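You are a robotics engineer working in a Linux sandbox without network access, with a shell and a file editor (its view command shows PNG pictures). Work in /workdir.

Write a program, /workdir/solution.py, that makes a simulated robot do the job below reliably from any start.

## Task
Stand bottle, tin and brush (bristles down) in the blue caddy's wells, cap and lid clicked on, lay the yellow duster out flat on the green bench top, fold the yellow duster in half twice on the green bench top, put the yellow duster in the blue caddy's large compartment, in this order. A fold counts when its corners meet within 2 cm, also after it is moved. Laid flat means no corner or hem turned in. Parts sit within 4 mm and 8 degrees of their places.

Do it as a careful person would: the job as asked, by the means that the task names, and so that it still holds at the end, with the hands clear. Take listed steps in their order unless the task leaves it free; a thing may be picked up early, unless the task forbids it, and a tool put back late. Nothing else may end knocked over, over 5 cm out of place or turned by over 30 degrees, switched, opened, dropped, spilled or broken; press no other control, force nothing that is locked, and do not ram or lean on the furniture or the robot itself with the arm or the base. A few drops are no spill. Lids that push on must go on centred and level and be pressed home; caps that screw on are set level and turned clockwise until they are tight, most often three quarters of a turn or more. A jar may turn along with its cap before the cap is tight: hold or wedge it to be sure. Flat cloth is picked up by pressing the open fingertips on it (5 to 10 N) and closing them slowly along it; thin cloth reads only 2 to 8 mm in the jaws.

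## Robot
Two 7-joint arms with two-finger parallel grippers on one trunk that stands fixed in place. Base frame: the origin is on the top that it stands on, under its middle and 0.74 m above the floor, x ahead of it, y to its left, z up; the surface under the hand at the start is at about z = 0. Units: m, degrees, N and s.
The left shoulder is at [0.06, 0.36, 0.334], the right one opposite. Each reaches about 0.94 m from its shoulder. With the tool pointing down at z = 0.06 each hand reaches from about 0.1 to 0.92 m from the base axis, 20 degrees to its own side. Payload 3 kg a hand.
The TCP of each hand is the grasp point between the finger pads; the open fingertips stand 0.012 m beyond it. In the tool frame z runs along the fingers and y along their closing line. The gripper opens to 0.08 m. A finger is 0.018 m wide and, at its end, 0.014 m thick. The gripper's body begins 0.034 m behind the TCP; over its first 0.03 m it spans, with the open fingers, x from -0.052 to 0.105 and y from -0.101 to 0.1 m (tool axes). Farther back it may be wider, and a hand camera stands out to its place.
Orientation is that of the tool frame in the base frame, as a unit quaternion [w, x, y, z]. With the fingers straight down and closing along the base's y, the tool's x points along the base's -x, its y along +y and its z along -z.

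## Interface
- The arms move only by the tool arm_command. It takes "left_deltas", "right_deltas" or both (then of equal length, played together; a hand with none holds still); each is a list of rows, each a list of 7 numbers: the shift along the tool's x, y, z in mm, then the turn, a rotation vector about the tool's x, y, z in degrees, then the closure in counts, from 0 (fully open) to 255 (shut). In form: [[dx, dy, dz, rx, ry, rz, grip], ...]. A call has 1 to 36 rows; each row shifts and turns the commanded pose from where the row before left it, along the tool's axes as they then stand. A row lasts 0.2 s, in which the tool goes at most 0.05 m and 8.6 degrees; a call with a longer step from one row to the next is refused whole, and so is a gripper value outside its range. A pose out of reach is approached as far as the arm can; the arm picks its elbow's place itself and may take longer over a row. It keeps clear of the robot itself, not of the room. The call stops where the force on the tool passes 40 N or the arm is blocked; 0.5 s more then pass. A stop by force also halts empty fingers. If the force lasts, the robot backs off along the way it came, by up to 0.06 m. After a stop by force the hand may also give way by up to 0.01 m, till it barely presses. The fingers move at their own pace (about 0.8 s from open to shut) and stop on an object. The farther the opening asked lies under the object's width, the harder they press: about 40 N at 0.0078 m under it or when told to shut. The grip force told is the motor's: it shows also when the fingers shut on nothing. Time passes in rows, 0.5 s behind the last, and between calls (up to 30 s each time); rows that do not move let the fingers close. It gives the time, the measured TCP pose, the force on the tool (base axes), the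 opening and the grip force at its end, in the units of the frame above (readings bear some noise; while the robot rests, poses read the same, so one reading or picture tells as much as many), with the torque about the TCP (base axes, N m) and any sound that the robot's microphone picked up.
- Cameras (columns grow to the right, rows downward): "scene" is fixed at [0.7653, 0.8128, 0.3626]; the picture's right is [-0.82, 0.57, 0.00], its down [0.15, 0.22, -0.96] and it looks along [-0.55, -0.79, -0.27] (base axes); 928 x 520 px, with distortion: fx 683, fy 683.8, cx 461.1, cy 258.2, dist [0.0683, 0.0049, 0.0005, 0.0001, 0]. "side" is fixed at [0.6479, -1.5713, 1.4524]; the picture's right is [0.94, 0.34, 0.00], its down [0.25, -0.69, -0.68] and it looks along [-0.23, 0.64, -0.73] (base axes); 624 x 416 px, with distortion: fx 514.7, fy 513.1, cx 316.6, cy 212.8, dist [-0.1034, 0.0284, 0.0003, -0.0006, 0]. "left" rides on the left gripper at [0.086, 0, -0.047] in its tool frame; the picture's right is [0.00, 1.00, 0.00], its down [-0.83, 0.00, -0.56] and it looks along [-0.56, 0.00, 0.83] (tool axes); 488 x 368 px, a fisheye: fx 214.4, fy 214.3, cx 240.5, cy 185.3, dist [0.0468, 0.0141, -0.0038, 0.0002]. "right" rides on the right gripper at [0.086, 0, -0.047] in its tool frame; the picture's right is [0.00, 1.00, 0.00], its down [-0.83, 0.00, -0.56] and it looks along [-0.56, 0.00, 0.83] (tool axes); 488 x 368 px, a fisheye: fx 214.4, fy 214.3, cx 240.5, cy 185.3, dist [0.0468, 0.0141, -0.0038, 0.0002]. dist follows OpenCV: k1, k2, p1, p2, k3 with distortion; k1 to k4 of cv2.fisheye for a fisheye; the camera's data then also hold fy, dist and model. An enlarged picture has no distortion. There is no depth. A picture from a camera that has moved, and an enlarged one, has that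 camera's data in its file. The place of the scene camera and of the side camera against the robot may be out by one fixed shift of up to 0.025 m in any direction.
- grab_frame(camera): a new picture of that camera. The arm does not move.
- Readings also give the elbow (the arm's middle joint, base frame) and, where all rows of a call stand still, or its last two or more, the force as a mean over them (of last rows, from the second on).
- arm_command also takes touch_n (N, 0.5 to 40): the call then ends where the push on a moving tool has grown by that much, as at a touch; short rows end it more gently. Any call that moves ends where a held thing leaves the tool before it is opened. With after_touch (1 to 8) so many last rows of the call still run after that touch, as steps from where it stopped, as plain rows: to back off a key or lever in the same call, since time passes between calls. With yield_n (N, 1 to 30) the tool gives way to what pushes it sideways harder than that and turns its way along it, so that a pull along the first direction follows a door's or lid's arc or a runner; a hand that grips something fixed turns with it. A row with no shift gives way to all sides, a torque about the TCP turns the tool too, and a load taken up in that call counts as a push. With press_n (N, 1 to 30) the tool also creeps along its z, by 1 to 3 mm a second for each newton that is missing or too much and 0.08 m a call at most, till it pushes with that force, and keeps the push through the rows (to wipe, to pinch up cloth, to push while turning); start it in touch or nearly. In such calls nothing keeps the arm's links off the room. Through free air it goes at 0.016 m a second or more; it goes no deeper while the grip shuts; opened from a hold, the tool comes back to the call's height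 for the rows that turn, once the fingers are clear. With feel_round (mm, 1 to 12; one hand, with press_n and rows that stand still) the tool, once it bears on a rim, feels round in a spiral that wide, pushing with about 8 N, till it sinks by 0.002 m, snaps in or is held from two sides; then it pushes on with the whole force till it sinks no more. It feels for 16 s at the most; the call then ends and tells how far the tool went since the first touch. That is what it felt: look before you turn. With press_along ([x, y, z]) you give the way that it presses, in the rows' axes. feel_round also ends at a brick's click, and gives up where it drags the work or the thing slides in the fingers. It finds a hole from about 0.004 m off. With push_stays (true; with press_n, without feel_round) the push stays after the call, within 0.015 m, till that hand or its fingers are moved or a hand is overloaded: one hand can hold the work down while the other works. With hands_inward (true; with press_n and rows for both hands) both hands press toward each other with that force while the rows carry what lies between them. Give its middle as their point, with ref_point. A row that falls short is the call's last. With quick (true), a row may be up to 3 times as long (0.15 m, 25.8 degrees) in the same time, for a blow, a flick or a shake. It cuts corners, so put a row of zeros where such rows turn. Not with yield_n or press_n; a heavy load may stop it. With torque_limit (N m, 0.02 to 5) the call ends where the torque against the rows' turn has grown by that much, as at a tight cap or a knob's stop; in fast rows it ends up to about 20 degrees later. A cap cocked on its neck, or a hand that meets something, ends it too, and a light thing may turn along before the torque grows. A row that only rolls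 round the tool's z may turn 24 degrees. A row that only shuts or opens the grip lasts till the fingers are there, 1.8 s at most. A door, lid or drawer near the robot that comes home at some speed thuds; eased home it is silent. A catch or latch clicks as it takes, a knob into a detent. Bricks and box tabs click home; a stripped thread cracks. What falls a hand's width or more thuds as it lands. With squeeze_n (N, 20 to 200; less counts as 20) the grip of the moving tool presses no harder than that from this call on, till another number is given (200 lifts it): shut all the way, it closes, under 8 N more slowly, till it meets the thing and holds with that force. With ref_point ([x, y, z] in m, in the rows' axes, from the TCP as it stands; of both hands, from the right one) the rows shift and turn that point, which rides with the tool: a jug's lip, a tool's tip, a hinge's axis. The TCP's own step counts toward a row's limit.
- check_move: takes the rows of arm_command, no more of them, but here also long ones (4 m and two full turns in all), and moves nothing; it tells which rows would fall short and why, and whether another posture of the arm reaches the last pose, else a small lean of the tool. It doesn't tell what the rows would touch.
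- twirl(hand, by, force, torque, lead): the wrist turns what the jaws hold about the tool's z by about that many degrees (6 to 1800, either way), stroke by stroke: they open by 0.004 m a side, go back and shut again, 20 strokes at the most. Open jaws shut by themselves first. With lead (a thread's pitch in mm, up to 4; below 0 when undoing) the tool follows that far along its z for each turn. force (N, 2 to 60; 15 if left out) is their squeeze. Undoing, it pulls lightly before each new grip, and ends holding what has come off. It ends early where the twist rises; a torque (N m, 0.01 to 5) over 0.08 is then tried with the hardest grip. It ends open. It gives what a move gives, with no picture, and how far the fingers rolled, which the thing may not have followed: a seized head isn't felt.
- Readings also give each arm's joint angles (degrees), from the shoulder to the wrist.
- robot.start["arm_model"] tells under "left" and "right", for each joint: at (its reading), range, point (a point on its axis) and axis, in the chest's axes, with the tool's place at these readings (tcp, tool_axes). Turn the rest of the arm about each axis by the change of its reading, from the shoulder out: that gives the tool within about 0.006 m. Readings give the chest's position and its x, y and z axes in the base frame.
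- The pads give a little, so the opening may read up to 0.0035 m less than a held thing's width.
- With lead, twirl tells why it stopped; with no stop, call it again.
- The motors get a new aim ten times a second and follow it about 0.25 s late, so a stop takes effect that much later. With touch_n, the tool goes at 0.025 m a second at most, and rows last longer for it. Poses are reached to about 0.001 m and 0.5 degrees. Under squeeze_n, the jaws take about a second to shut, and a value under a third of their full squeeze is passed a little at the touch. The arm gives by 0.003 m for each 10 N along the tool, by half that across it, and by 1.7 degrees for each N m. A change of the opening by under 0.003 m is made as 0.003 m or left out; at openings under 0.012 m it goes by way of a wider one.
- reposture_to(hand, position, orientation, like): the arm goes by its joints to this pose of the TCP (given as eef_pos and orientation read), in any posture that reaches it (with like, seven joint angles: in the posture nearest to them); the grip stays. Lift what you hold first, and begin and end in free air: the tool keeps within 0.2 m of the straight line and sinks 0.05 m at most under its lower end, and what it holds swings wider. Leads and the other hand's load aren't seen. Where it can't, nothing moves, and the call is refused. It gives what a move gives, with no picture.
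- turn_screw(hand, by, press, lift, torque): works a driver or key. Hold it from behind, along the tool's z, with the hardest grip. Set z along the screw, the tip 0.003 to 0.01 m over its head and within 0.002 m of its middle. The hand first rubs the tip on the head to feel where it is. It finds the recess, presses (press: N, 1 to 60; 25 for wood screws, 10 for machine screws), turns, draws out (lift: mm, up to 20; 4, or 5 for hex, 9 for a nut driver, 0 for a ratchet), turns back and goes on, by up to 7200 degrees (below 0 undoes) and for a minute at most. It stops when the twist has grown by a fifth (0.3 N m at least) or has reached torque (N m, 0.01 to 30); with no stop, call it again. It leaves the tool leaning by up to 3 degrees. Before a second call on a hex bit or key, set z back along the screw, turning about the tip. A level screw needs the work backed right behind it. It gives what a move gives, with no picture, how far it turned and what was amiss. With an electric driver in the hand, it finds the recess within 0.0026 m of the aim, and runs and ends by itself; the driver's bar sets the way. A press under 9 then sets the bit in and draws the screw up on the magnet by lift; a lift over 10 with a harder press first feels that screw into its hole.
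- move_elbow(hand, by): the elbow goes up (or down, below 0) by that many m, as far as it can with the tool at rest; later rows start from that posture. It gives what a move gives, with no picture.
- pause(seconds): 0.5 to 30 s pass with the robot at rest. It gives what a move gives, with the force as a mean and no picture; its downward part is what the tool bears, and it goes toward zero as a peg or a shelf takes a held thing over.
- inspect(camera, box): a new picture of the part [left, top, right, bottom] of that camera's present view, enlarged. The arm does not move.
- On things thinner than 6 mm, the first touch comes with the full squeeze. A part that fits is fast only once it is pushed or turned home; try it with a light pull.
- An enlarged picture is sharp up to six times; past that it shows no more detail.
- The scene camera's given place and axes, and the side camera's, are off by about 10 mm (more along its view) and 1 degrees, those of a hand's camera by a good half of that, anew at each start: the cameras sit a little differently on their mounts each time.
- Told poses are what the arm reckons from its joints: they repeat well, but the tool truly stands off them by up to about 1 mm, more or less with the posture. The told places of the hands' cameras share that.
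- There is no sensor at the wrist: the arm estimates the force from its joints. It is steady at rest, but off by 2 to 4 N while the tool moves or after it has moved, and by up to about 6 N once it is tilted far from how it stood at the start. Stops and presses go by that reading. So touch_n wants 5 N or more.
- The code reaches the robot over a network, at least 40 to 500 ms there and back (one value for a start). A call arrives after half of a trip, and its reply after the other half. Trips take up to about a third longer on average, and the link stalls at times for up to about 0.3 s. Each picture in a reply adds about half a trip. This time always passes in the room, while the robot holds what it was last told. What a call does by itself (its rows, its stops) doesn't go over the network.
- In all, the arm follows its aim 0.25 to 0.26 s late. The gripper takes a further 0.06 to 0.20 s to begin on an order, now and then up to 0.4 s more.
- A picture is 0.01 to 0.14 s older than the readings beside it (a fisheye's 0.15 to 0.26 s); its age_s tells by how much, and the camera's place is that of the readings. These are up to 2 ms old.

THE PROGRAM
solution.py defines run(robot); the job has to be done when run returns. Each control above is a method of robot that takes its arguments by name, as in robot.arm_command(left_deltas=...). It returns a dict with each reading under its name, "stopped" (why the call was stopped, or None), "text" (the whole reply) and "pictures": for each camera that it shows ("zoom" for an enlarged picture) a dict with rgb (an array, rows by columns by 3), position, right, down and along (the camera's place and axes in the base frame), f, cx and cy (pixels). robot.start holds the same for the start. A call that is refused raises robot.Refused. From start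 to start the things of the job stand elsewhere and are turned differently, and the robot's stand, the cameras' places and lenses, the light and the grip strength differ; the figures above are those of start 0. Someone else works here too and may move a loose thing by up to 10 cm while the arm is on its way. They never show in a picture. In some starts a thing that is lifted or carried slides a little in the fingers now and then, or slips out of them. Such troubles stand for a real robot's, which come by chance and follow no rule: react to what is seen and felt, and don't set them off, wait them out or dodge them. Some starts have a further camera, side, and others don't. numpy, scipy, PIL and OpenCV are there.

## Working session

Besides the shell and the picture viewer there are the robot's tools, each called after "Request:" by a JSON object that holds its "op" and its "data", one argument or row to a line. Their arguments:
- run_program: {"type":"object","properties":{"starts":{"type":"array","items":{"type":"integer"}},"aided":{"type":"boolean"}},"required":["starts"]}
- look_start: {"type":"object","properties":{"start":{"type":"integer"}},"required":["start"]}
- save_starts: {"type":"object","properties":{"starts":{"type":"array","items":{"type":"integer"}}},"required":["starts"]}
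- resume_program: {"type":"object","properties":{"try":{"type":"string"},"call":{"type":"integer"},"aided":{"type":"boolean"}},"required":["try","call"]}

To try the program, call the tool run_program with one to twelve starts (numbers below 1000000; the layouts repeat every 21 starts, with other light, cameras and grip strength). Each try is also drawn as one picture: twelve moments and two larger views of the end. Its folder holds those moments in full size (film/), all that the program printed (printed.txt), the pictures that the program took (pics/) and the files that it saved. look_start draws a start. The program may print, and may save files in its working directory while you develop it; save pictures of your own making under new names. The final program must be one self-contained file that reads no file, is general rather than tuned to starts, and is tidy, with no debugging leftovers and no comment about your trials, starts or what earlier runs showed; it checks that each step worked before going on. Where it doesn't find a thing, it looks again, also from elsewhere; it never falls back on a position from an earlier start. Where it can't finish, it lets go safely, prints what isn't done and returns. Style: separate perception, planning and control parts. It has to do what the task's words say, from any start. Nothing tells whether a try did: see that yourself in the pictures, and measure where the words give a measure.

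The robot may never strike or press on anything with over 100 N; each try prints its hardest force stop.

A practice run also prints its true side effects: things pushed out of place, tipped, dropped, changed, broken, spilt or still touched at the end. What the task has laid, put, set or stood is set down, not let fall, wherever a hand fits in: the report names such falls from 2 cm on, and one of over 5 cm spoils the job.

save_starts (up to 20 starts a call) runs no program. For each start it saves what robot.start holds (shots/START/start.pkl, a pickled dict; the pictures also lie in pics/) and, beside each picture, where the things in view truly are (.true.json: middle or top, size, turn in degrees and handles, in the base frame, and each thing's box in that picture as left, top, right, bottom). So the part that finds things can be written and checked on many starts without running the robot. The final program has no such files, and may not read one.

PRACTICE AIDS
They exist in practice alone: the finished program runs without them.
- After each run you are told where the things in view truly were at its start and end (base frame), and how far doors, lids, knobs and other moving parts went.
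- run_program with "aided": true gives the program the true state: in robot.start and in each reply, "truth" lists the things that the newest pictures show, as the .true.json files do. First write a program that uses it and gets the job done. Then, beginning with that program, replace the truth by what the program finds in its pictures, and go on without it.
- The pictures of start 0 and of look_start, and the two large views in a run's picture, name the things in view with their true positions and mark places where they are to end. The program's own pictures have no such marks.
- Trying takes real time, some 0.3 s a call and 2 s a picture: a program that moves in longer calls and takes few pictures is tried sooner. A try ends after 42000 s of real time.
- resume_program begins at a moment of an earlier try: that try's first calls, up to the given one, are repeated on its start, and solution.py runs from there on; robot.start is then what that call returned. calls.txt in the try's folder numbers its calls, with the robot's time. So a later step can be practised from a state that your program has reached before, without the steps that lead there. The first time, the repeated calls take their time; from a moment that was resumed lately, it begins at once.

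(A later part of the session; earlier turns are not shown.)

```bash
cd /workdir; cat > summ.py <<'EOF'
import json,pickle,numpy as np,sys
for s in range(40):
    st=pickle.load(open(f'shots/{s}/start.pkl','rb'))
    th=json.load(open(f'shots/{s}/pics/000_scene.true.json'))['things']
    print('==',s, list(st['pictures']), st['left_eef_pos'], st['right_eef_pos'], 'sh', st['arm_model']['left']['point'][0], st['chest position'], st['pictures']['scene']['position'])
    if s>22: continue
    for t in th:
        print('   ',t['name'], t.get('centre',t.get('top')), t.get('size'), t.get('yaw'), t.get('own_corners',''), t.get('lies_open',''), t.get('top_z',''))
EOF
python3 summ.py
```

```text
== 0 ['scene', 'right', 'left', 'side'] [0.4451, 0.2953, 0.346] [0.509, -0.1031, 0.3107] sh [0.06, 0.36, 0.0] [-0.0, -0.0001, 0.3339] [0.7653 0.8128 0.3626]
    spray bottle [0.041, 0.16, 0.051] [0.034, 0.034, 0.086] 134.0   
    polish tin [0.127, 0.194, 0.025] [0.048, 0.048, 0.034] 134.0   
    grille brush [0.231, 0.296, 0.025] [0.07, 0.022, 0.034] 134.0   
    teal cap [0.098, 0.116, 0.02] [0.026, 0.026, 0.023] 134.0   
    red lid [0.184, 0.25, 0.014] [0.05, 0.05, 0.013] 134.0   
    yellow duster [0.354, -0.015, 0.019] None None [[0.332, -0.123, 0.001], [0.287, -0.022, 0.001], [0.302, -0.011, 0.013], [0.46, -0.025, 0.001]] 0.25 0.068
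    green bench top [0.248, -0.177, 0.0] [1.19, 0.79] 135.0   
    blue caddy's large compartment [0.636, -0.24, 0.004] [0.208, 0.198] 135.0   
    blue caddy [0.608, -0.269, 0.013] [0.22, 0.29, 0.026] 135.0   
== 1 ['scene', 'right', 'left', 'side'] [0.4951, 0.2615, 0.2493] [0.5493, -0.1826, 0.2922] sh [0.06, 0.36, 0.0] [-0.0002, 0.0001, 0.3341] [ 1.3499 -0.0865  0.4568]
    spray bottle [0.016, 0.139, 0.051] [0.034, 0.034, 0.086] 134.0   
    polish tin [0.102, 0.173, 0.025] [0.048, 0.048, 0.034] 134.0   
    grille brush [0.207, 0.274, 0.025] [0.07, 0.022, 0.034] 134.0   
    teal cap [0.073, 0.095, 0.02] [0.026, 0.026, 0.023] 134.0   
    red lid [0.16, 0.228, 0.014] [0.05, 0.05, 0.013] 134.0   
    yellow duster [0.354, -0.015, 0.019] None None [[0.332, -0.123, 0.001], [0.287, -0.022, 0.001], [0.302, -0.011, 0.013], [0.46, -0.025, 0.001]] 0.25 0.068
    green bench top [0.247, -0.177, 0.0] [1.19, 0.79] 135.0   
    blue caddy's large compartment [0.636, -0.24, 0.004] [0.208, 0.198] 135.0   
    blue caddy [0.608, -0.269, 0.013] [0.22, 0.29, 0.026] 135.0   
== 2 ['scene', 'right', 'left', 'side'] [0.6214, 0.3052, 0.3012] [0.6264, -0.1416, 0.3324] sh [0.06, 0.36, 0.0] [-0.0001, -0.0001, 0.3338] [ 0.985  -0.9956  0.5404]
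    spray bottle [0.033, 0.173, 0.051] [0.034, 0.034, 0.086] 128.0   
    polish tin [0.122, 0.198, 0.025] [0.048, 0.048, 0.034] 128.0   
    grille brush [0.236, 0.289, 0.025] [0.07, 0.022, 0.034] 128.0   
    teal cap [0.085, 0.124, 0.02] [0.026, 0.026, 0.023] 128.0   
    red lid [0.184, 0.248, 0.014] [0.05, 0.05, 0.013] 128.0   
    yellow duster [0.354, -0.015, 0.019] None None [[0.332, -0.123, 0.001], [0.287, -0.022, 0.001], [0.302, -0.011, 0.013], [0.46, -0.025, 0.001]] 0.25 0.068
    green bench top [0.248, -0.177, 0.0] [1.19, 0.79] 135.0   
    blue caddy's large compartment [0.636, -0.24, 0.004] [0.208, 0.198] 135.0   
    blue caddy [0.608, -0.269, 0.013] [0.22, 0.29, 0.026] 135.0   
== 3 ['scene', 'right', 'left', 'side'] [0.5766, 0.3098, 0.2942] [0.6492, -0.2609, 0.3294] sh [0.06, 0.36, 0.0] [-0.0001, -0.0002, 0.3341] [ 0.8674 -1.1051  0.4636]
    spray bottle [0.015, 0.152, 0.051] [0.034, 0.034, 0.086] 131.0   
    polish tin [0.102, 0.181, 0.025] [0.048, 0.048, 0.034] 131.0   
    grille brush [0.212, 0.277, 0.025] [0.07, 0.022, 0.034] 131.0   
    teal cap [0.069, 0.105, 0.02] [0.026, 0.026, 0.023] 131.0   
    red lid [0.162, 0.234, 0.014] [0.05, 0.05, 0.013] 131.0   
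    yellow duster [0.354, -0.015, 0.019] None None [[0.332, -0.123, 0.001], [0.287, -0.022, 0.001], [0.302, -0.011, 0.013], [0.46, -0.025, 0.001]] 0.25 0.068
    green bench top [0.248, -0.177, 0.0] [1.19, 0.79] 135.0   
    blue caddy's large compartment [0.636, -0.24, 0.004] [0.208, 0.198] 135.0   
    blue caddy [0.608, -0.269, 0.013] [0.22, 0.29, 0.026] 135.0   
== 4 ['scene', 'right', 'left', 'side'] [0.5132, 0.2406, 0.2974] [0.6398, -0.1352, 0.2975] sh [0.06, 0.36, 0.0] [-0.0001, 0.0001, 0.3341] [ 1.176  -0.8045  0.4744]
    spray bottle [0.025, 0.18, 0.051] [0.034, 0.034, 0.086] 133.0   
    polish tin [0.111, 0.212, 0.025] [0.048, 0.048, 0.034] 133.0   
    grille brush [0.219, 0.311, 0.025] [0.07, 0.022, 0.034] 133.0   
    teal cap [0.081, 0.135, 0.02] [0.026, 0.026, 0.023] 133.0   
    red lid [0.17, 0.267, 0.014] [0.05, 0.05, 0.013] 133.0   
    yellow duster [0.354, -0.015, 0.019] None None [[0.332, -0.123, 0.001], [0.287, -0.022, 0.001], [0.302, -0.011, 0.013], [0.46, -0.025, 0.001]] 0.25 0.068
    green bench top [0.248, -0.177, 0.0] [1.19, 0.79] 135.0   
    blue caddy's large compartment [0.636, -0.24, 0.004] [0.208, 0.198] 135.0   
    blue caddy [0.608, -0.269, 0.013] [0.22, 0.29, 0.026] 135.0   
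== 5 ['scene', 'right', 'left', 'side'] [0.5319, 0.2768, 0.2864] [0.4979, -0.1319, 0.2578] sh [0.06, 0.36, 0.0] [-0.0, 0.0001, 0.3342] [ 1.2977 -0.5853  0.3998]
    spray bottle [0.027, 0.168, 0.051] [0.034, 0.034, 0.086] 130.0   
    polish tin [0.115, 0.195, 0.025] [0.048, 0.048, 0.034] 130.0   
    grille brush [0.227, 0.289, 0.025] [0.07, 0.022, 0.034] 130.0   
    teal cap [0.08, 0.12, 0.02] [0.026, 0.026, 0.023] 130.0   
    red lid [0.176, 0.246, 0.014] [0.05, 0.05, 0.013] 130.0   
    yellow duster [0.354, -0.015, 0.019] None None [[0.332, -0.123, 0.001], [0.287, -0.022, 0.001], [0.302, -0.011, 0.013], [0.46, -0.025, 0.001]] 0.25 0.068
    green bench top [0.248, -0.177, 0.0] [1.19, 0.79] 135.0   
    blue caddy's large compartment [0.636, -0.24, 0.004] [0.208, 0.198] 135.0   
    blue caddy [0.608, -0.269, 0.013] [0.22, 0.29, 0.026] 135.0   
== 6 ['scene', 'right', 'left', 'side'] [0.481, 0.3137, 0.2904] [0.5021, -0.1873, 0.2806] sh [0.06, 0.36, 0.0] [0.0002, -0.0001, 0.334] [ 1.0566 -0.9785  0.3829]
    spray bottle [0.029, 0.164, 0.051] [0.034, 0.034, 0.086] 136.0   
    polish tin [0.114, 0.201, 0.025] [0.048, 0.048, 0.034] 136.0   
    grille brush [0.216, 0.305, 0.025] [0.07, 0.022, 0.034] 136.0   
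    teal cap [0.087, 0.122, 0.02] [0.026, 0.026, 0.023] 136.0   
    red lid [0.17, 0.258, 0.014] [0.05, 0.05, 0.013] 136.0   
    yellow duster [0.354, -0.015, 0.019] None None [[0.332, -0.123, 0.001], [0.287, -0.022, 0.001], [0.302, -0.011, 0.013], [0.46, -0.025, 0.001]] 0.25 0.068
    green bench top [0.248, -0.177, 0.0] [1.19, 0.79] 135.0   
    blue caddy's large compartment [0.636, -0.24, 0.004] [0.208, 0.198] 135.0   
    blue caddy [0.608, -0.269, 0.013] [0.22, 0.29, 0.026] 135.0   
== 7 ['scene', 'right', 'left', 'side'] [0.571, 0.3798, 0.2526] [0.6441, -0.2019, 0.2633] sh [0.06, 0.36, 0.0] [0.0001, -0.0001, 0.334] [1.3733 0.0385 0.5204]
    spray bottle [0.016, 0.148, 0.051] [0.034, 0.034, 0.086] 136.0   
    polish tin [0.1, 0.184, 0.025] [0.048, 0.048, 0.034] 136.0   
    grille brush [0.203, 0.288, 0.025] [0.07, 0.022, 0.034] 136.0   
    teal cap [0.074, 0.106, 0.02] [0.026, 0.026, 0.023] 136.0   
    red lid [0.156, 0.241, 0.014] [0.05, 0.05, 0.013] 136.0   
    yellow duster [0.354, -0.015, 0.019] None None [[0.332, -0.123, 0.001], [0.287, -0.022, 0.001], [0.302, -0.011, 0.013], [0.46, -0.025, 0.001]] 0.25 0.068
    green bench top [0.247, -0.177, 0.0] [1.19, 0.79] 135.0   
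    blue caddy's large compartment [0.636, -0.24, 0.004] [0.208, 0.198] 135.0   
    blue caddy [0.608, -0.269, 0.013] [0.22, 0.29, 0.026] 135.0   
== 8 ['scene', 'right', 'left', 'side'] [0.5164, 0.2155, 0.2527] [0.5333, -0.22, 0.2581] sh [0.06, 0.36, 0.0] [0.0, 0.0001, 0.3341] [0.8282 1.1274 0.5802]
    spray bottle [0.05, 0.149, 0.051] [0.034, 0.034, 0.086] 134.0   
    polish tin [0.136, 0.182, 0.025] [0.048, 0.048, 0.034] 134.0   
    grille brush [0.241, 0.283, 0.025] [0.07, 0.022, 0.034] 134.0   
    teal cap [0.106, 0.105, 0.02] [0.026, 0.026, 0.023] 134.0   
    red lid [0.194, 0.238, 0.014] [0.05, 0.05, 0.013] 134.0   
    yellow duster [0.354, -0.015, 0.019] None None [[0.332, -0.123, 0.001], [0.287, -0.022, 0.001], [0.302, -0.011, 0.013], [0.46, -0.025, 0.001]] 0.25 0.068
    green bench top [0.247, -0.177, 0.0] [1.19, 0.79] 135.0   
    blue caddy's large compartment [0.636, -0.24, 0.004] [0.208, 0.198] 135.0   
    blue caddy [0.608, -0.269, 0.013] [0.22, 0.29, 0.026] 135.0   
    care kit board [0.157, 0.203, 0.004] [0.14, 0.29, 0.008] 134.0   
    side rail [0.476, -0.167, -0.172] [0.254, 0.014, 0.03] -45.0   
== 9 ['scene', 'right', 'left', 'side'] [0.4884, 0.2553, 0.2784] [0.6046, -0.159, 0.3047] sh [0.06, 0.36, 0.0] [0.0, -0.0001, 0.3341] [ 0.5067 -1.2642  0.5686]
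    spray bottle [0.017, 0.141, 0.051] [0.034, 0.034, 0.086] 139.0   
    polish tin [0.1, 0.182, 0.025] [0.048, 0.048, 0.034] 139.0   
    grille brush [0.196, 0.292, 0.025] [0.07, 0.022, 0.034] 139.0   
    teal cap [0.077, 0.102, 0.02] [0.026, 0.026, 0.023] 139.0   
    red lid [0.153, 0.242, 0.014] [0.05, 0.05, 0.013] 139.0   
    yellow duster [0.354, -0.015, 0.019] None None [[0.332, -0.123, 0.001], [0.287, -0.022, 0.001], [0.302, -0.011, 0.013], [0.46, -0.025, 0.001]] 0.25 0.068
    green bench top [0.248, -0.177, 0.0] [1.19, 0.79] 135.0   
    blue caddy's large compartment [0.636, -0.24, 0.004] [0.208, 0.198] 135.0   
    blue caddy [0.608, -0.269, 0.013] [0.22, 0.29, 0.026] 135.0   
== 10 ['scene', 'right', 'left', 'side'] [0.526, 0.2913, 0.3096] [0.5644, -0.1319, 0.3228] sh [0.06, 0.36, 0.0] [0.0, -0.0002, 0.3339] [ 1.1714 -0.7933  0.4751]
    spray bottle [0.02, 0.147, 0.051] [0.034, 0.034, 0.086] 135.0   
    polish tin [0.105, 0.183, 0.025] [0.048, 0.048, 0.034] 135.0   
    grille brush [0.208, 0.286, 0.025] [0.07, 0.022, 0.034] 135.0   
    teal cap [0.078, 0.104, 0.02] [0.026, 0.026, 0.023] 135.0   
    red lid [0.161, 0.239, 0.014] [0.05, 0.05, 0.013] 135.0   
    yellow duster [0.354, -0.015, 0.019] None None [[0.332, -0.123, 0.001], [0.287, -0.022, 0.001], [0.302, -0.011, 0.013], [0.46, -0.025, 0.001]] 0.25 0.068
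    green bench top [0.248, -0.177, 0.0] [1.19, 0.79] 135.0   
    blue caddy's large compartment [0.636, -0.24, 0.004] [0.208, 0.198] 135.0   
    blue caddy [0.608, -0.269, 0.013] [0.22, 0.29, 0.026] 135.0   
== 11 ['scene', 'right', 'left', 'side'] [0.5504, 0.273, 0.3295] [0.5709, -0.1738, 0.2481] sh [0.06, 0.36, 0.0] [0.0, 0.0002, 0.3339] [ 0.9343 -1.0208  0.5555]
    spray bottle [0.005, 0.155, 0.051] [0.034, 0.034, 0.086] 130.0   
    polish tin [0.092, 0.184, 0.025] [0.048, 0.048, 0.034] 130.0   
    grille brush [0.204, 0.278, 0.025] [0.07, 0.022, 0.034] 130.0   
    teal cap [0.058, 0.108, 0.02] [0.026, 0.026, 0.023] 130.0   
    red lid [0.153, 0.235, 0.014] [0.05, 0.05, 0.013] 130.0   
    yellow duster [0.354, -0.015, 0.019] None None [[0.332, -0.123, 0.001], [0.287, -0.022, 0.001], [0.302, -0.011, 0.013], [0.46, -0.025, 0.001]] 0.25 0.068
    green bench top [0.248, -0.177, 0.0] [1.19, 0.79] 135.0   
    blue caddy's large compartment [0.636, -0.24, 0.004] [0.208, 0.198] 135.0   
    blue caddy [0.608, -0.269, 0.013] [0.22, 0.29, 0.026] 135.0   
== 12 ['scene', 'right', 'left', 'side'] [0.5001, 0.2204, 0.3312] [0.6468, -0.2203, 0.2627] sh [0.06, 0.36, 0.0] [-0.0001, 0.0001, 0.334] [1.3142 0.6691 0.7609]
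    spray bottle [0.048, 0.15, 0.051] [0.034, 0.034, 0.086] 135.0   
    polish tin [0.132, 0.185, 0.025] [0.048, 0.048, 0.034] 135.0   
    grille brush [0.235, 0.289, 0.025] [0.07, 0.022, 0.034] 135.0   
    teal cap [0.105, 0.107, 0.02] [0.026, 0.026, 0.023] 135.0   
    red lid [0.189, 0.242, 0.014] [0.05, 0.05, 0.013] 135.0   
    yellow duster [0.354, -0.015, 0.019] None None [[0.332, -0.123, 0.001], [0.287, -0.022, 0.001], [0.302, -0.011, 0.013], [0.46, -0.025, 0.001]] 0.25 0.068
    green bench top [0.247, -0.177, 0.0] [1.19, 0.79] 135.0   
    blue caddy's large compartment [0.636, -0.24, 0.004] [0.208, 0.198] 135.0   
    blue caddy [0.608, -0.269, 0.013] [0.22, 0.29, 0.026] 135.0   
== 13 ['scene', 'right', 'left', 'side'] [0.5552, 0.378, 0.2877] [0.4924, -0.1691, 0.3132] sh [0.06, 0.36, 0.0] [-0.0, -0.0001, 0.3339] [ 1.0359 -1.0083  0.3678]
    spray bottle [0.029, 0.163, 0.051] [0.034, 0.034, 0.086] 135.0   
    polish tin [0.113, 0.199, 0.025] [0.048, 0.048, 0.034] 135.0   
    grille brush [0.216, 0.303, 0.025] [0.07, 0.022, 0.034] 135.0   
    teal cap [0.086, 0.121, 0.02] [0.026, 0.026, 0.023] 135.0   
    red lid [0.169, 0.256, 0.014] [0.05, 0.05, 0.013] 135.0   
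    yellow duster [0.354, -0.015, 0.019] None None [[0.332, -0.123, 0.001], [0.287, -0.022, 0.001], [0.302, -0.011, 0.013], [0.46, -0.025, 0.001]] 0.25 0.068
    green bench top [0.248, -0.177, 0.0] [1.19, 0.79] 135.0   
    blue caddy's large compartment [0.636, -0.24, 0.004] [0.208, 0.198] 135.0   
    blue caddy [0.608, -0.269, 0.013] [0.22, 0.29, 0.026] 135.0   
== 14 ['scene', 'right', 'left', 'side'] [0.4859, 0.2781, 0.2811] [0.609, -0.1983, 0.2748] sh [0.06, 0.36, 0.0] [0.0, 0.0001, 0.3341] [ 0.9553 -1.0777  0.3935]
    spray bottle [0.011, 0.156, 0.051] [0.034, 0.034, 0.086] 132.0   
    polish tin [0.097, 0.187, 0.025] [0.048, 0.048, 0.034] 132.0   
    grille brush [0.207, 0.284, 0.025] [0.07, 0.022, 0.034] 132.0   
    teal cap [0.065, 0.11, 0.02] [0.026, 0.026, 0.023] 132.0   
    red lid [0.157, 0.24, 0.014] [0.05, 0.05, 0.013] 132.0   
    yellow duster [0.354, -0.015, 0.019] None None [[0.332, -0.123, 0.001], [0.287, -0.022, 0.001], [0.302, -0.011, 0.013], [0.46, -0.025, 0.001]] 0.25 0.068
    green bench top [0.248, -0.177, 0.0] [1.19, 0.79] 135.0   
    blue caddy's large compartment [0.636, -0.24, 0.004] [0.208, 0.198] 135.0   
    blue caddy [0.608, -0.269, 0.013] [0.22, 0.29, 0.026] 135.0   
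== 15 ['scene', 'right', 'left', 'side'] [0.5317, 0.2638, 0.2954] [0.5133, -0.1814, 0.2882] sh [0.06, 0.36, 0.0] [0.0, -0.0001, 0.3338] [ 0.4805 -1.2946  0.4165]
    spray bottle [0.037, 0.163, 0.051] [0.034, 0.034, 0.086] 131.0   
    polish tin [0.124, 0.192, 0.025] [0.048, 0.048, 0.034] 131.0   
    grille brush [0.234, 0.289, 0.025] [0.07, 0.022, 0.034] 131.0   
    teal cap [0.092, 0.116, 0.02] [0.026, 0.026, 0.023] 131.0   
    red lid [0.184, 0.245, 0.014] [0.05, 0.05, 0.013] 131.0   
    yellow duster [0.354, -0.015, 0.019] None None [[0.332, -0.123, 0.001], [0.287, -0.022, 0.001], [0.302, -0.011, 0.013], [0.46, -0.025, 0.001]] 0.25 0.068
    green bench top [0.248, -0.177, 0.0] [1.19, 0.79] 135.0   
    blue caddy's large compartment [0.636, -0.24, 0.004] [0.208, 0.198] 135.0   
    blue caddy [0.608, -0.269, 0.013] [0.22, 0.29, 0.026] 135.0   
== 16 ['scene', 'right', 'left', 'side'] [0.5585, 0.373, 0.2713] [0.5575, -0.1277, 0.2706] sh [0.06, 0.36, 0.0] [0.0001, 0.0, 0.3341] [ 1.0385 -0.9992  0.393 ]
    spray bottle [0.029, 0.181, 0.051] [0.034, 0.034, 0.086] 127.0   
    polish tin [0.118, 0.205, 0.025] [0.048, 0.048, 0.034] 127.0   
    grille brush [0.235, 0.292, 0.025] [0.07, 0.022, 0.034] 127.0   
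    teal cap [0.08, 0.131, 0.02] [0.026, 0.026, 0.023] 127.0   
    red lid [0.182, 0.253, 0.014] [0.05, 0.05, 0.013] 127.0   
    yellow duster [0.354, -0.015, 0.019] None None [[0.332, -0.123, 0.001], [0.287, -0.022, 0.001], [0.302, -0.011, 0.013], [0.46, -0.025, 0.001]] 0.25 0.068
    green bench top [0.248, -0.177, 0.0] [1.19, 0.79] 135.0   
    blue caddy's large compartment [0.636, -0.24, 0.004] [0.208, 0.198] 135.0   
    blue caddy [0.608, -0.269, 0.013] [0.22, 0.29, 0.026] 135.0   
== 17 ['scene', 'right', 'left', 'side'] [0.5824, 0.3478, 0.3319] [0.5768, -0.1778, 0.31] sh [0.06, 0.36, 0.0] [-0.0, -0.0001, 0.334] [ 0.8414 -1.1034  0.5359]
    spray bottle [0.04, 0.148, 0.051] [0.034, 0.034, 0.086] 136.0   
    polish tin [0.124, 0.184, 0.025] [0.048, 0.048, 0.034] 136.0   
    grille brush [0.226, 0.288, 0.025] [0.07, 0.022, 0.034] 136.0   
    teal cap [0.097, 0.105, 0.02] [0.026, 0.026, 0.023] 136.0   
    red lid [0.18, 0.241, 0.014] [0.05, 0.05, 0.013] 136.0   
    yellow duster [0.354, -0.015, 0.019] None None [[0.332, -0.123, 0.001], [0.287, -0.022, 0.001], [0.302, -0.011, 0.013], [0.46, -0.025, 0.001]] 0.25 0.068
    green bench top [0.247, -0.177, 0.0] [1.19, 0.79] 135.0   
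    blue caddy's large compartment [0.636, -0.24, 0.004] [0.208, 0.198] 135.0   
    blue caddy [0.608, -0.269, 0.013] [0.22, 0.29, 0.026] 135.0   
== 18 ['scene', 'right', 'left', 'side'] [0.5663, 0.3762, 0.3031] [0.5976, -0.1985, 0.3102] sh [0.06, 0.36, 0.0] [-0.0, -0.0, 0.3341] [ 0.6686 -1.2367  0.3371]
    spray bottle [0.033, 0.167, 0.051] [0.034, 0.034, 0.086] 137.0   
    polish tin [0.116, 0.205, 0.025] [0.048, 0.048, 0.034] 137.0   
    grille brush [0.217, 0.311, 0.025] [0.07, 0.022, 0.034] 137.0   
    teal cap [0.091, 0.126, 0.02] [0.026, 0.026, 0.023] 137.0   
    red lid [0.171, 0.263, 0.014] [0.05, 0.05, 0.013] 137.0   
    yellow duster [0.354, -0.015, 0.019] None None [[0.332, -0.123, 0.001], [0.287, -0.022, 0.001], [0.302, -0.011, 0.013], [0.46, -0.025, 0.001]] 0.25 0.068
    green bench top [0.247, -0.177, 0.0] [1.19, 0.79] 135.0   
    blue caddy's large compartment [0.636, -0.24, 0.004] [0.208, 0.198] 135.0   
    blue caddy [0.608, -0.269, 0.013] [0.22, 0.29, 0.026] 135.0   
== 19 ['scene', 'right', 'left', 'side'] [0.5972, 0.3328, 0.2733] [0.5192, -0.1195, 0.2393] sh [0.06, 0.36, 0.0] [0.0001, 0.0, 0.3339] [ 0.8733 -1.0959  0.4977]
    spray bottle [0.026, 0.173, 0.051] [0.034, 0.034, 0.086] 129.0   
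    polish tin [0.115, 0.199, 0.025] [0.048, 0.048, 0.034] 129.0   
    grille brush [0.228, 0.291, 0.025] [0.07, 0.022, 0.034] 129.0   
    teal cap [0.079, 0.124, 0.02] [0.026, 0.026, 0.023] 129.0   
    red lid [0.177, 0.25, 0.014] [0.05, 0.05, 0.013] 129.0   
    yellow duster [0.354, -0.015, 0.019] None None [[0.332, -0.123, 0.001], [0.287, -0.022, 0.001], [0.302, -0.011, 0.013], [0.46, -0.025, 0.001]] 0.25 0.068
    green bench top [0.248, -0.177, 0.0] [1.19, 0.79] 135.0   
    blue caddy's large compartment [0.636, -0.24, 0.004] [0.208, 0.198] 135.0   
    blue caddy [0.608, -0.269, 0.013] [0.22, 0.29, 0.026] 135.0   
== 20 ['scene', 'right', 'left', 'side'] [0.4575, 0.2402, 0.3443] [0.6703, -0.1173, 0.261] sh [0.06, 0.36, 0.0] [0.0002, -0.0001, 0.334] [ 0.9759 -1.0861  0.3803]
    spray bottle [0.026, 0.184, 0.051] [0.034, 0.034, 0.086] 130.0   
    polish tin [0.113, 0.212, 0.025] [0.048, 0.048, 0.034] 130.0   
    grille brush [0.225, 0.305, 0.025] [0.07, 0.022, 0.034] 130.0   
    teal cap [0.079, 0.136, 0.02] [0.026, 0.026, 0.023] 130.0   
    red lid [0.174, 0.263, 0.014] [0.05, 0.05, 0.013] 130.0   
    yellow duster [0.354, -0.015, 0.019] None None [[0.332, -0.123, 0.001], [0.287, -0.022, 0.001], [0.302, -0.011, 0.013], [0.46, -0.025, 0.001]] 0.25 0.068
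    green bench top [0.248, -0.177, 0.0] [1.19, 0.79] 135.0   
    blue caddy's large compartment [0.636, -0.24, 0.004] [0.208, 0.198] 135.0   
    blue caddy [0.608, -0.269, 0.013] [0.22, 0.29, 0.026] 135.0   
== 21 ['scene', 'right', 'left', 'side'] [0.5492, 0.3556, 0.252] [0.5056, -0.101, 0.3243] sh [0.06, 0.36, 0.0] [-0.0, -0.0003, 0.334] [ 1.0873 -0.9304  0.4412]
    spray bottle [0.041, 0.16, 0.051] [0.034, 0.034, 0.086] 134.0   
    polish tin [0.127, 0.194, 0.025] [0.048, 0.048, 0.034] 134.0   
    grille brush [0.231, 0.296, 0.025] [0.07, 0.022, 0.034] 134.0   
    teal cap [0.098, 0.116, 0.02] [0.026, 0.026, 0.023] 134.0   
    red lid [0.184, 0.25, 0.014] [0.05, 0.05, 0.013] 134.0   
    yellow duster [0.354, -0.015, 0.019] None None [[0.332, -0.123, 0.001], [0.287, -0.022, 0.001], [0.302, -0.011, 0.013], [0.46, -0.025, 0.001]] 0.25 0.068
    green bench top [0.248, -0.177, 0.0] [1.19, 0.79] 135.0   
    blue caddy's large compartment [0.636, -0.24, 0.004] [0.208, 0.198] 135.0   
    blue caddy [0.608, -0.269, 0.013] [0.22, 0.29, 0.026] 135.0   
== 22 ['scene', 'right', 'left', 'side'] [0.5038, 0.2445, 0.2864] [0.5139, -0.1825, 0.3193] sh [0.06, 0.36, 0.0] [-0.0, -0.0002, 0.3339] [ 1.0737 -0.9519  0.4405]
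    spray bottle [0.016, 0.139, 0.051] [0.034, 0.034, 0.086] 134.0   
    polish tin [0.102, 0.173, 0.025] [0.048, 0.048, 0.034] 134.0   
    grille brush [0.207, 0.274, 0.025] [0.07, 0.022, 0.034] 134.0   
    teal cap [0.073, 0.095, 0.02] [0.026, 0.026, 0.023] 134.0   
    red lid [0.16, 0.228, 0.014] [0.05, 0.05, 0.013] 134.0   
    yellow duster [0.354, -0.015, 0.019] None None [[0.332, -0.123, 0.001], [0.287, -0.022, 0.001], [0.302, -0.011, 0.013], [0.46, -0.025, 0.001]] 0.25 0.068
    green bench top [0.247, -0.177, 0.0] [1.19, 0.79] 135.0   
    blue caddy's large compartment [0.636, -0.24, 0.004] [0.208, 0.198] 135.0   
    blue caddy [0.608, -0.269, 0.013] [0.22, 0.29, 0.026] 135.0   
== 23 ['scene', 'right', 'left', 'side'] [0.4992, 0.2529, 0.2532] [0.5115, -0.1092, 0.2789] sh [0.06, 0.36, 0.0] [0.0, 0.0, 0.334] [ 1.0993 -0.9387  0.3942]
== 24 ['scene', 'right', 'left', 'side'] [0.4915, 0.2378, 0.2889] [0.6139, -0.2444, 0.2783] sh [0.06, 0.36, 0.0] [-0.0, 0.0001, 0.3341] [ 0.3639 -1.2953  0.5769]
== 25 ['scene', 'right', 'left', 'side'] [0.5987, 0.3173, 0.281] [0.5071, -0.1829, 0.2392] sh [0.06, 0.36, 0.0] [0.0001, 0.0001, 0.3338] [ 1.1123 -0.9149  0.4073]
== 26 ['scene', 'right', 'left', 'side'] [0.5932, 0.2629, 0.3456] [0.579, -0.2105, 0.316] sh [0.06, 0.36, 0.0] [0.0, 0.0001, 0.334] [ 0.6675 -1.1584  0.5989]
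== 27 ['scene', 'right', 'left', 'side'] [0.5813, 0.3376, 0.2405] [0.5208, -0.207, 0.3039] sh [0.06, 0.36, 0.0] [-0.0001, 0.0, 0.334] [1.3113 0.1217 0.588 ]
== 28 ['scene', 'right', 'left', 'side'] [0.4943, 0.2189, 0.2781] [0.6366, -0.2669, 0.2941] sh [0.06, 0.36, 0.0] [0.0, -0.0, 0.3339] [ 0.991  -1.0567  0.4126]
== 29 ['scene', 'right', 'left', 'side'] [0.5653, 0.2914, 0.2733] [0.6179, -0.1661, 0.2817] sh [0.06, 0.36, 0.0] [-0.0002, 0.0003, 0.334] [ 0.9578 -0.9703  0.6106]
== 30 ['scene', 'right', 'left', 'side'] [0.6219, 0.2852, 0.3023] [0.5576, -0.1539, 0.3028] sh [0.06, 0.36, 0.0] [0.0, -0.0001, 0.3338] [ 1.3999 -0.0599  0.3753]
== 31 ['scene', 'right', 'left', 'side'] [0.6223, 0.2995, 0.2703] [0.6459, -0.2358, 0.2841] sh [0.06, 0.36, 0.0] [0.0, 0.0001, 0.334] [ 0.6184 -1.2143  0.5103]
== 32 ['scene', 'right', 'left', 'side'] [0.5384, 0.2465, 0.3168] [0.6558, -0.2183, 0.2991] sh [0.06, 0.36, 0.0] [0.0, 0.0001, 0.3339] [ 1.017  -1.0263  0.349 ]
== 33 ['scene', 'right', 'left', 'side'] [0.5149, 0.2796, 0.3185] [0.5925, -0.1273, 0.3113] sh [0.06, 0.36, 0.0] [-0.0002, 0.0, 0.334] [ 1.3169 -0.1111  0.5782]
== 34 ['scene', 'right', 'left', 'side'] [0.5551, 0.3661, 0.3085] [0.6757, -0.159, 0.2599] sh [0.06, 0.36, 0.0] [0.0001, -0.0001, 0.3339] [ 0.9931 -1.0288  0.4228]
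== 35 ['scene', 'right', 'left', 'side'] [0.4603, 0.2653, 0.3367] [0.5816, -0.2131, 0.2655] sh [0.06, 0.36, 0.0] [-0.0, 0.0, 0.3342] [ 1.3408 -0.231   0.5043]
== 36 ['scene', 'right', 'left', 'side'] [0.4669, 0.2699, 0.2934] [0.535, -0.2186, 0.2743] sh [0.06, 0.36, 0.0] [-0.0, -0.0001, 0.334] [0.963  0.6664 0.412 ]
== 37 ['scene', 'right', 'left', 'side'] [0.5553, 0.3381, 0.2815] [0.6639, -0.1846, 0.2392] sh [0.06, 0.36, 0.0] [-0.0, -0.0001, 0.3342] [1.2855 0.18   0.5732]
== 38 ['scene', 'right', 'left', 'side'] [0.5825, 0.324, 0.323] [0.5966, -0.1551, 0.3075] sh [0.06, 0.36, 0.0] [-0.0001, 0.0, 0.3341] [ 1.0261 -0.9818  0.4739]
== 39 ['scene', 'right', 'left', 'side'] [0.6216, 0.2858, 0.3272] [0.5522, -0.2018, 0.3193] sh [0.06, 0.36, 0.0] [0.0, 0.0001, 0.3341] [ 1.2855 -1.2088  0.5356]
```

```bash
cd /workdir; mkdir -p my; python3 -c "
import pickle,cv2,numpy as np
ims=[]
for s in range(21):
    st=pickle.load(open(f'shots/{s}/start.pkl','rb'))
    im=st['pictures']['scene']['rgb'][:,:,::-1].copy()
    im=cv2.resize(im,(660,370),interpolation=cv2.INTER_AREA)
    cv2.putText(im,str(s),(5,25),0,0.9,(0,0,255),2)
    ims.append(im)
for k in range(2):
    a=ims[k*12:(k+1)*12]
    while len(a)%3: a.append(a[0]*0)
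    cv2.imwrite(f'my/scenes{k}.jpg',np.vstack([np.hstack(a[i:i+3]) for i in range(0,len(a),3)]))
"
```

```text
(no output)
```

View /workdir/my/scenes0.jpg

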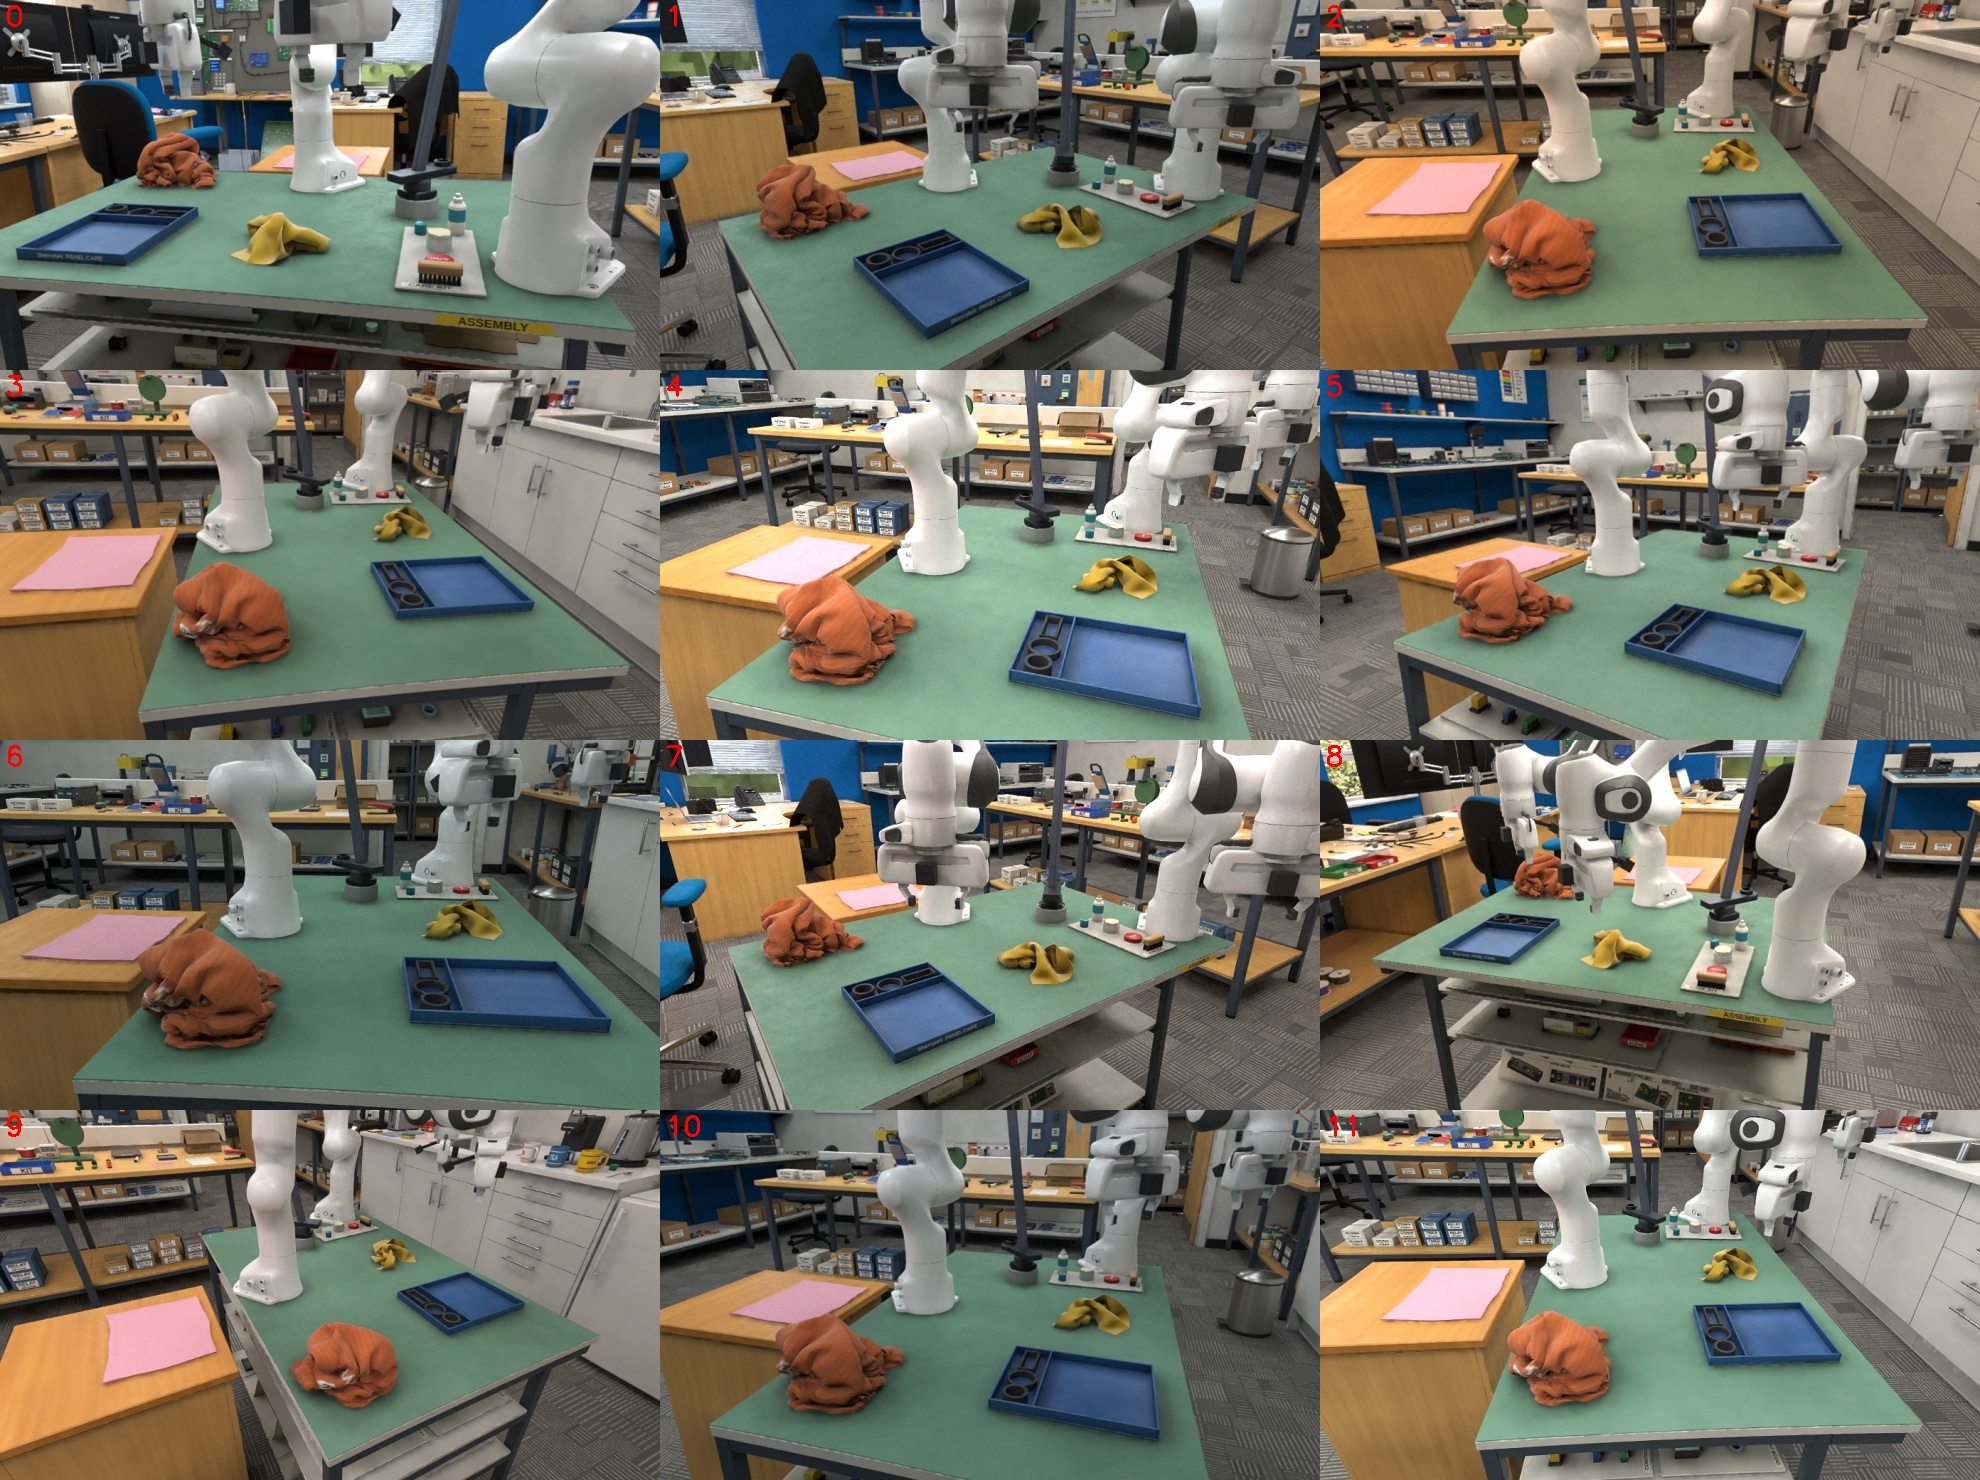

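```bash
cd /workdir; mkdir -p dev; cat > dev/lib0.py <<'EOF'
import numpy as np, cv2, time, pickle, os
from scipy.spatial.transform import Rotation as Rot

def qmat(q): return Rot.from_quat([q[1],q[2],q[3],q[0]]).as_matrix()
def matq(R):
    q=Rot.from_matrix(R).as_quat(); return [q[3],q[0],q[1],q[2]]
def down(yaw=0.0, pitch=0.0):
    R=np.diag([-1.,1,-1])
    return Rot.from_euler('z',yaw,degrees=True).as_matrix()@R@Rot.from_euler('y',pitch,degrees=True).as_matrix()
class Bot:
    def __init__(s,robot):
        s.r=robot; s.last=robot.start; s.grip={'left':0,'right':0}
    def pose(s,h): return np.array(s.last[h+'_eef_pos']), qmat(s.last[h+'_orientation'])
    def rows(s,h,p,R,step=0.04,ang=8,grip=None,frm=None):
        p0,R0=frm or s.pose(h)
        rv=Rot.from_matrix(R0.T@R).as_rotvec()
        n=int(max(1,np.ceil(np.linalg.norm(p-p0)/step),np.ceil(np.degrees(np.linalg.norm(rv))/ang)))
        out=[];Rc=R0
        for i in range(n):
            out.append([*(Rc.T@(p-p0)/n*1000),*np.degrees(rv/n),s.grip[h] if grip is None else grip])
            Rc=Rc@Rot.from_rotvec(rv/n).as_matrix()
        return [[float(x) for x in r] for r in out]
    def move(s,h,p,R=None,step=0.04,**kw):
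        if R is None: R=s.pose(h)[1]
        rows=s.rows(h,np.array(p,float),R,step)
        for i in range(0,len(rows),36):
            s.last=s.r.arm_command(**{h+'_deltas':rows[i:i+36]},**kw)
            if s.last['stopped']: print('STOP',s.last['stopped']); break
        return s.last
EOF
cat dev/lib0.py > solution.py; cat >> solution.py <<'EOF'

def run(robot):
    b=Bot(robot)
    print(os.getcwd(), os.listdir('.'))
    print([a for a in dir(robot) if not a.startswith('_')])
    r=b.move('right',[0.56,-0.30,0.22],down(-45))
    print(r['text']); print(r.keys(), r['pictures'].keys())
    r=robot.grab_frame(camera='right')
    print(r['text']); print(r.keys())
    r=robot.inspect(camera='right',box=[140,20,340,170])
    print(r['text']); print({k:{a:(b if a!='rgb' else b.shape) for a,b in v.items()} for k,v in r['pictures'].items()})
    r=robot.inspect(camera='scene',box=[540,250,700,420])
    r=robot.inspect(camera='scene',box=[20,260,300,390])
    r=robot.inspect(camera='scene',box=[310,280,480,390])
    r=robot.inspect(camera='side',box=[220,0,460,200])
    r=b.move('left',[0.30,0.2,0.25],down(-135))
    print(r['text'])
    r=robot.grab_frame(camera='left')
    r=robot.inspect(camera='left',box=[100,60,380,280])
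    for p in [[0.041,0.16,0.08],[0.098,0.116,0.025],[0.127,0.194,0.03]]:
      for h in ['left','right']:
        for yaw in [-135,-90,-45,0,45,90,135]:
          rows=b.rows(h,np.array([p[0],p[1],0.25]),down(yaw),step=1,ang=100)
          rows+=b.rows(h,np.array(p),down(yaw),step=1,ang=100,frm=(np.array([p[0],p[1],0.25]),down(yaw)))
          try:
            r=robot.check_move(**{h+'_deltas':rows})
            print(h,p,yaw,r['text'])
          except robot.Refused as e: print('ref',e)
    print(r)
EOF
```

```text
(no output)
```

Request:
{"op": "run_program", "data": {
  "starts": [0],
  "aided": true
}}

```text
start 0: the program ran to its end; ended at 21 s after 52 calls; force stops 0; side effects: none; picture: runs/003_start0/film.png
truly, at the start (base frame, m): spray bottle middle [0.041, 0.16, 0.051], turned 134.0 degrees; polish tin middle [0.127, 0.194, 0.025], turned 134.0 degrees; grille brush middle [0.231, 0.296, 0.025], turned 134.0 degrees; teal cap middle [0.098, 0.116, 0.02], turned 134.0 degrees; red lid middle [0.184, 0.25, 0.014], turned 134.0 degrees; yellow duster middle [0.354, -0.015, 0.019], its own corners [[0.332, -0.123, 0.001], [0.287, -0.022, 0.001], [0.302, -0.011, 0.013], [0.46, -0.025, 0.001]], 25% lying open; green bench top top [0.248, -0.177, 0.0], turned 135.0 degrees; blue caddy's large compartment top [0.636, -0.24, 0.004], turned 135.0 degrees; blue caddy middle [0.608, -0.269, 0.013], turned 135.0 degrees
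truly, at the end (base frame, m): spray bottle middle [0.041, 0.16, 0.051], turned 134.0 degrees; polish tin middle [0.127, 0.194, 0.025], turned 134.0 degrees; grille brush middle [0.231, 0.296, 0.025], turned 134.0 degrees; teal cap middle [0.098, 0.116, 0.02], turned 134.0 degrees; red lid middle [0.184, 0.25, 0.014], turned 134.0 degrees; yellow duster middle [0.354, -0.015, 0.019], its own corners [[0.332, -0.123, 0.001], [0.287, -0.022, 0.001], [0.302, -0.011, 0.013], [0.46, -0.025, 0.001]], 25% lying open; green bench top top [0.248, -0.177, 0.0], turned 135.0 degrees; blue caddy's large compartment top [0.636, -0.24, 0.004], turned 135.0 degrees; blue caddy middle [0.608, -0.269, 0.013], turned 135.0 degrees; care kit board middle [0.148, 0.215, 0.004], turned 134.0 degrees; reader module middle [0.607, -0.383, -0.172], turned 135.0 degrees; side rail middle [0.44, -0.203, -0.172], turned 135.0 degrees; side rail middle [0.476, -0.167, -0.172], turned -45.0 degrees; panel kit board middle [0.405, -0.238, -0.186], turned 135.0 degrees; thumb nut middle [0.211, 0.098, -0.179], turned 135.0 degrees
degrees; another posture of the arm reaches the last pose)', 'right hand would fall short': 'row 2, 3 (row 2: the arm would meet the other arm; short by 0.128 m and 35.0 degrees; another posture of the arm reaches the last pose)', 'truth': [{'name': 'spray bottle', 'centre': [0.041, 0.16, 0.051], 'size': [0.034, 0.034, 0.086], 'yaw': 134.0, 'tilt': 0, 'foot_top_z': [0.008, 0.094]}, {'name': 'polish tin', 'centre': [0.127, 0.194, 0.025], 'size': [0.048, 0.048, 0.034], 'yaw': 134.0, 'tilt': 0, 'foot_top_z': [0.008, 0.042]}, {'name': 'grille brush', 'centre': [0.231, 0.296, 0.025], 'size': [0.07, 0.022, 0.034], 'yaw': 134.0, 'tilt': 0, 'foot_top_z': [0.008, 0.042]}, {'name':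 'teal cap', 'centre': [0.098, 0.116, 0.02], 'size': [0.026, 0.026, 0.023], 'yaw': 134.0, 'tilt': 0, 'foot_top_z': [0.008, 0.031]}, {'name': 'red lid', 'centre': [0.184, 0.25, 0.014], 'size': [0.05, 0.05, 0.013], 'yaw': 134.0, 'tilt': 0, 'foot_top_z': [0.008, 0.021]}, {'name': 'yellow duster', 'centre': [0.354, -0.015, 0.019], 'corners': [[0.46, -0.025, 0.001], [0.408, 0.07, 0.016], [0.282, 0.056, 0.015], [0.332, -0.123, 0.001]], 'top_z': 0.068, 'own_corners': [[0.332, -0.123, 0.001], [0.287, -0.022, 0.001], [0.302, -0.011, 0.013], [0.46, -0.025, 0.001]], 'lies_open': 0.25}, {'name': 'green bench top', 'top': [0.248, -0.177, 0.0], 'size': [1.19, 0.79], 'yaw': 135.0}, {'name': "blue caddy's large compartment", 'top': [0.636, -0.24, 0.004], 'size': [0.208, 0.198], 'yaw': 135.0}, {'name': 'blue caddy', 'centre': [0.608, -0.269, 0.013], 'size': [0.22, 0.29, 0.026], 'yaw': 135.0, 'tilt': 0, 'foot_top_z': [0.0, 0.026]}, {'name': 'care kit board', 'centre': [0.148, 0.215, 0.004], 'size': [0.14, 0.29, 0.008], 'yaw': 134.0, 'tilt': 0, 'foot_top_z': [0.0, 0.008]}, {'name': 'reader module', 'centre': [0.607, -0.383, -0.172], 'size': [0.036, 0.054, 0.03], 'yaw': 135.0, 'tilt': 0, 'foot_top_z': [-0.187, -0.157]}, {'name': 'side rail', 'centre': [0.44, -0.203, -0.172], 'size': [0.254, 0.014, 0.03], 'yaw': 135.0, 'tilt': 0, 'foot_top_z': [-0.187, -0.157]}, {'name': 'side rail', 'centre': [0.476, -0.167, -0.172], 'size': [0.254, 0.014, 0.03], 'yaw': -45.0, 'tilt': 0, 'foot_top_z': [-0.187, -0.157]}, {'name': 'panel kit board', 'centre': [0.405, -0.238, -0.186], 'size': [0.8, 0.27, 0.018], 'yaw': 135.0, 'tilt': 0, 'foot_top_z': [-0.195, -0.177]}, {'name': 'thumb nut', 'centre': [0.211, 0.098, -0.179], 'size': [0.023, 0.023, 0.016], 'yaw': 135.0, 'tilt': 0, 'foot_top_z': [-0.187, -0.171]}],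 'pictures': {}}
```

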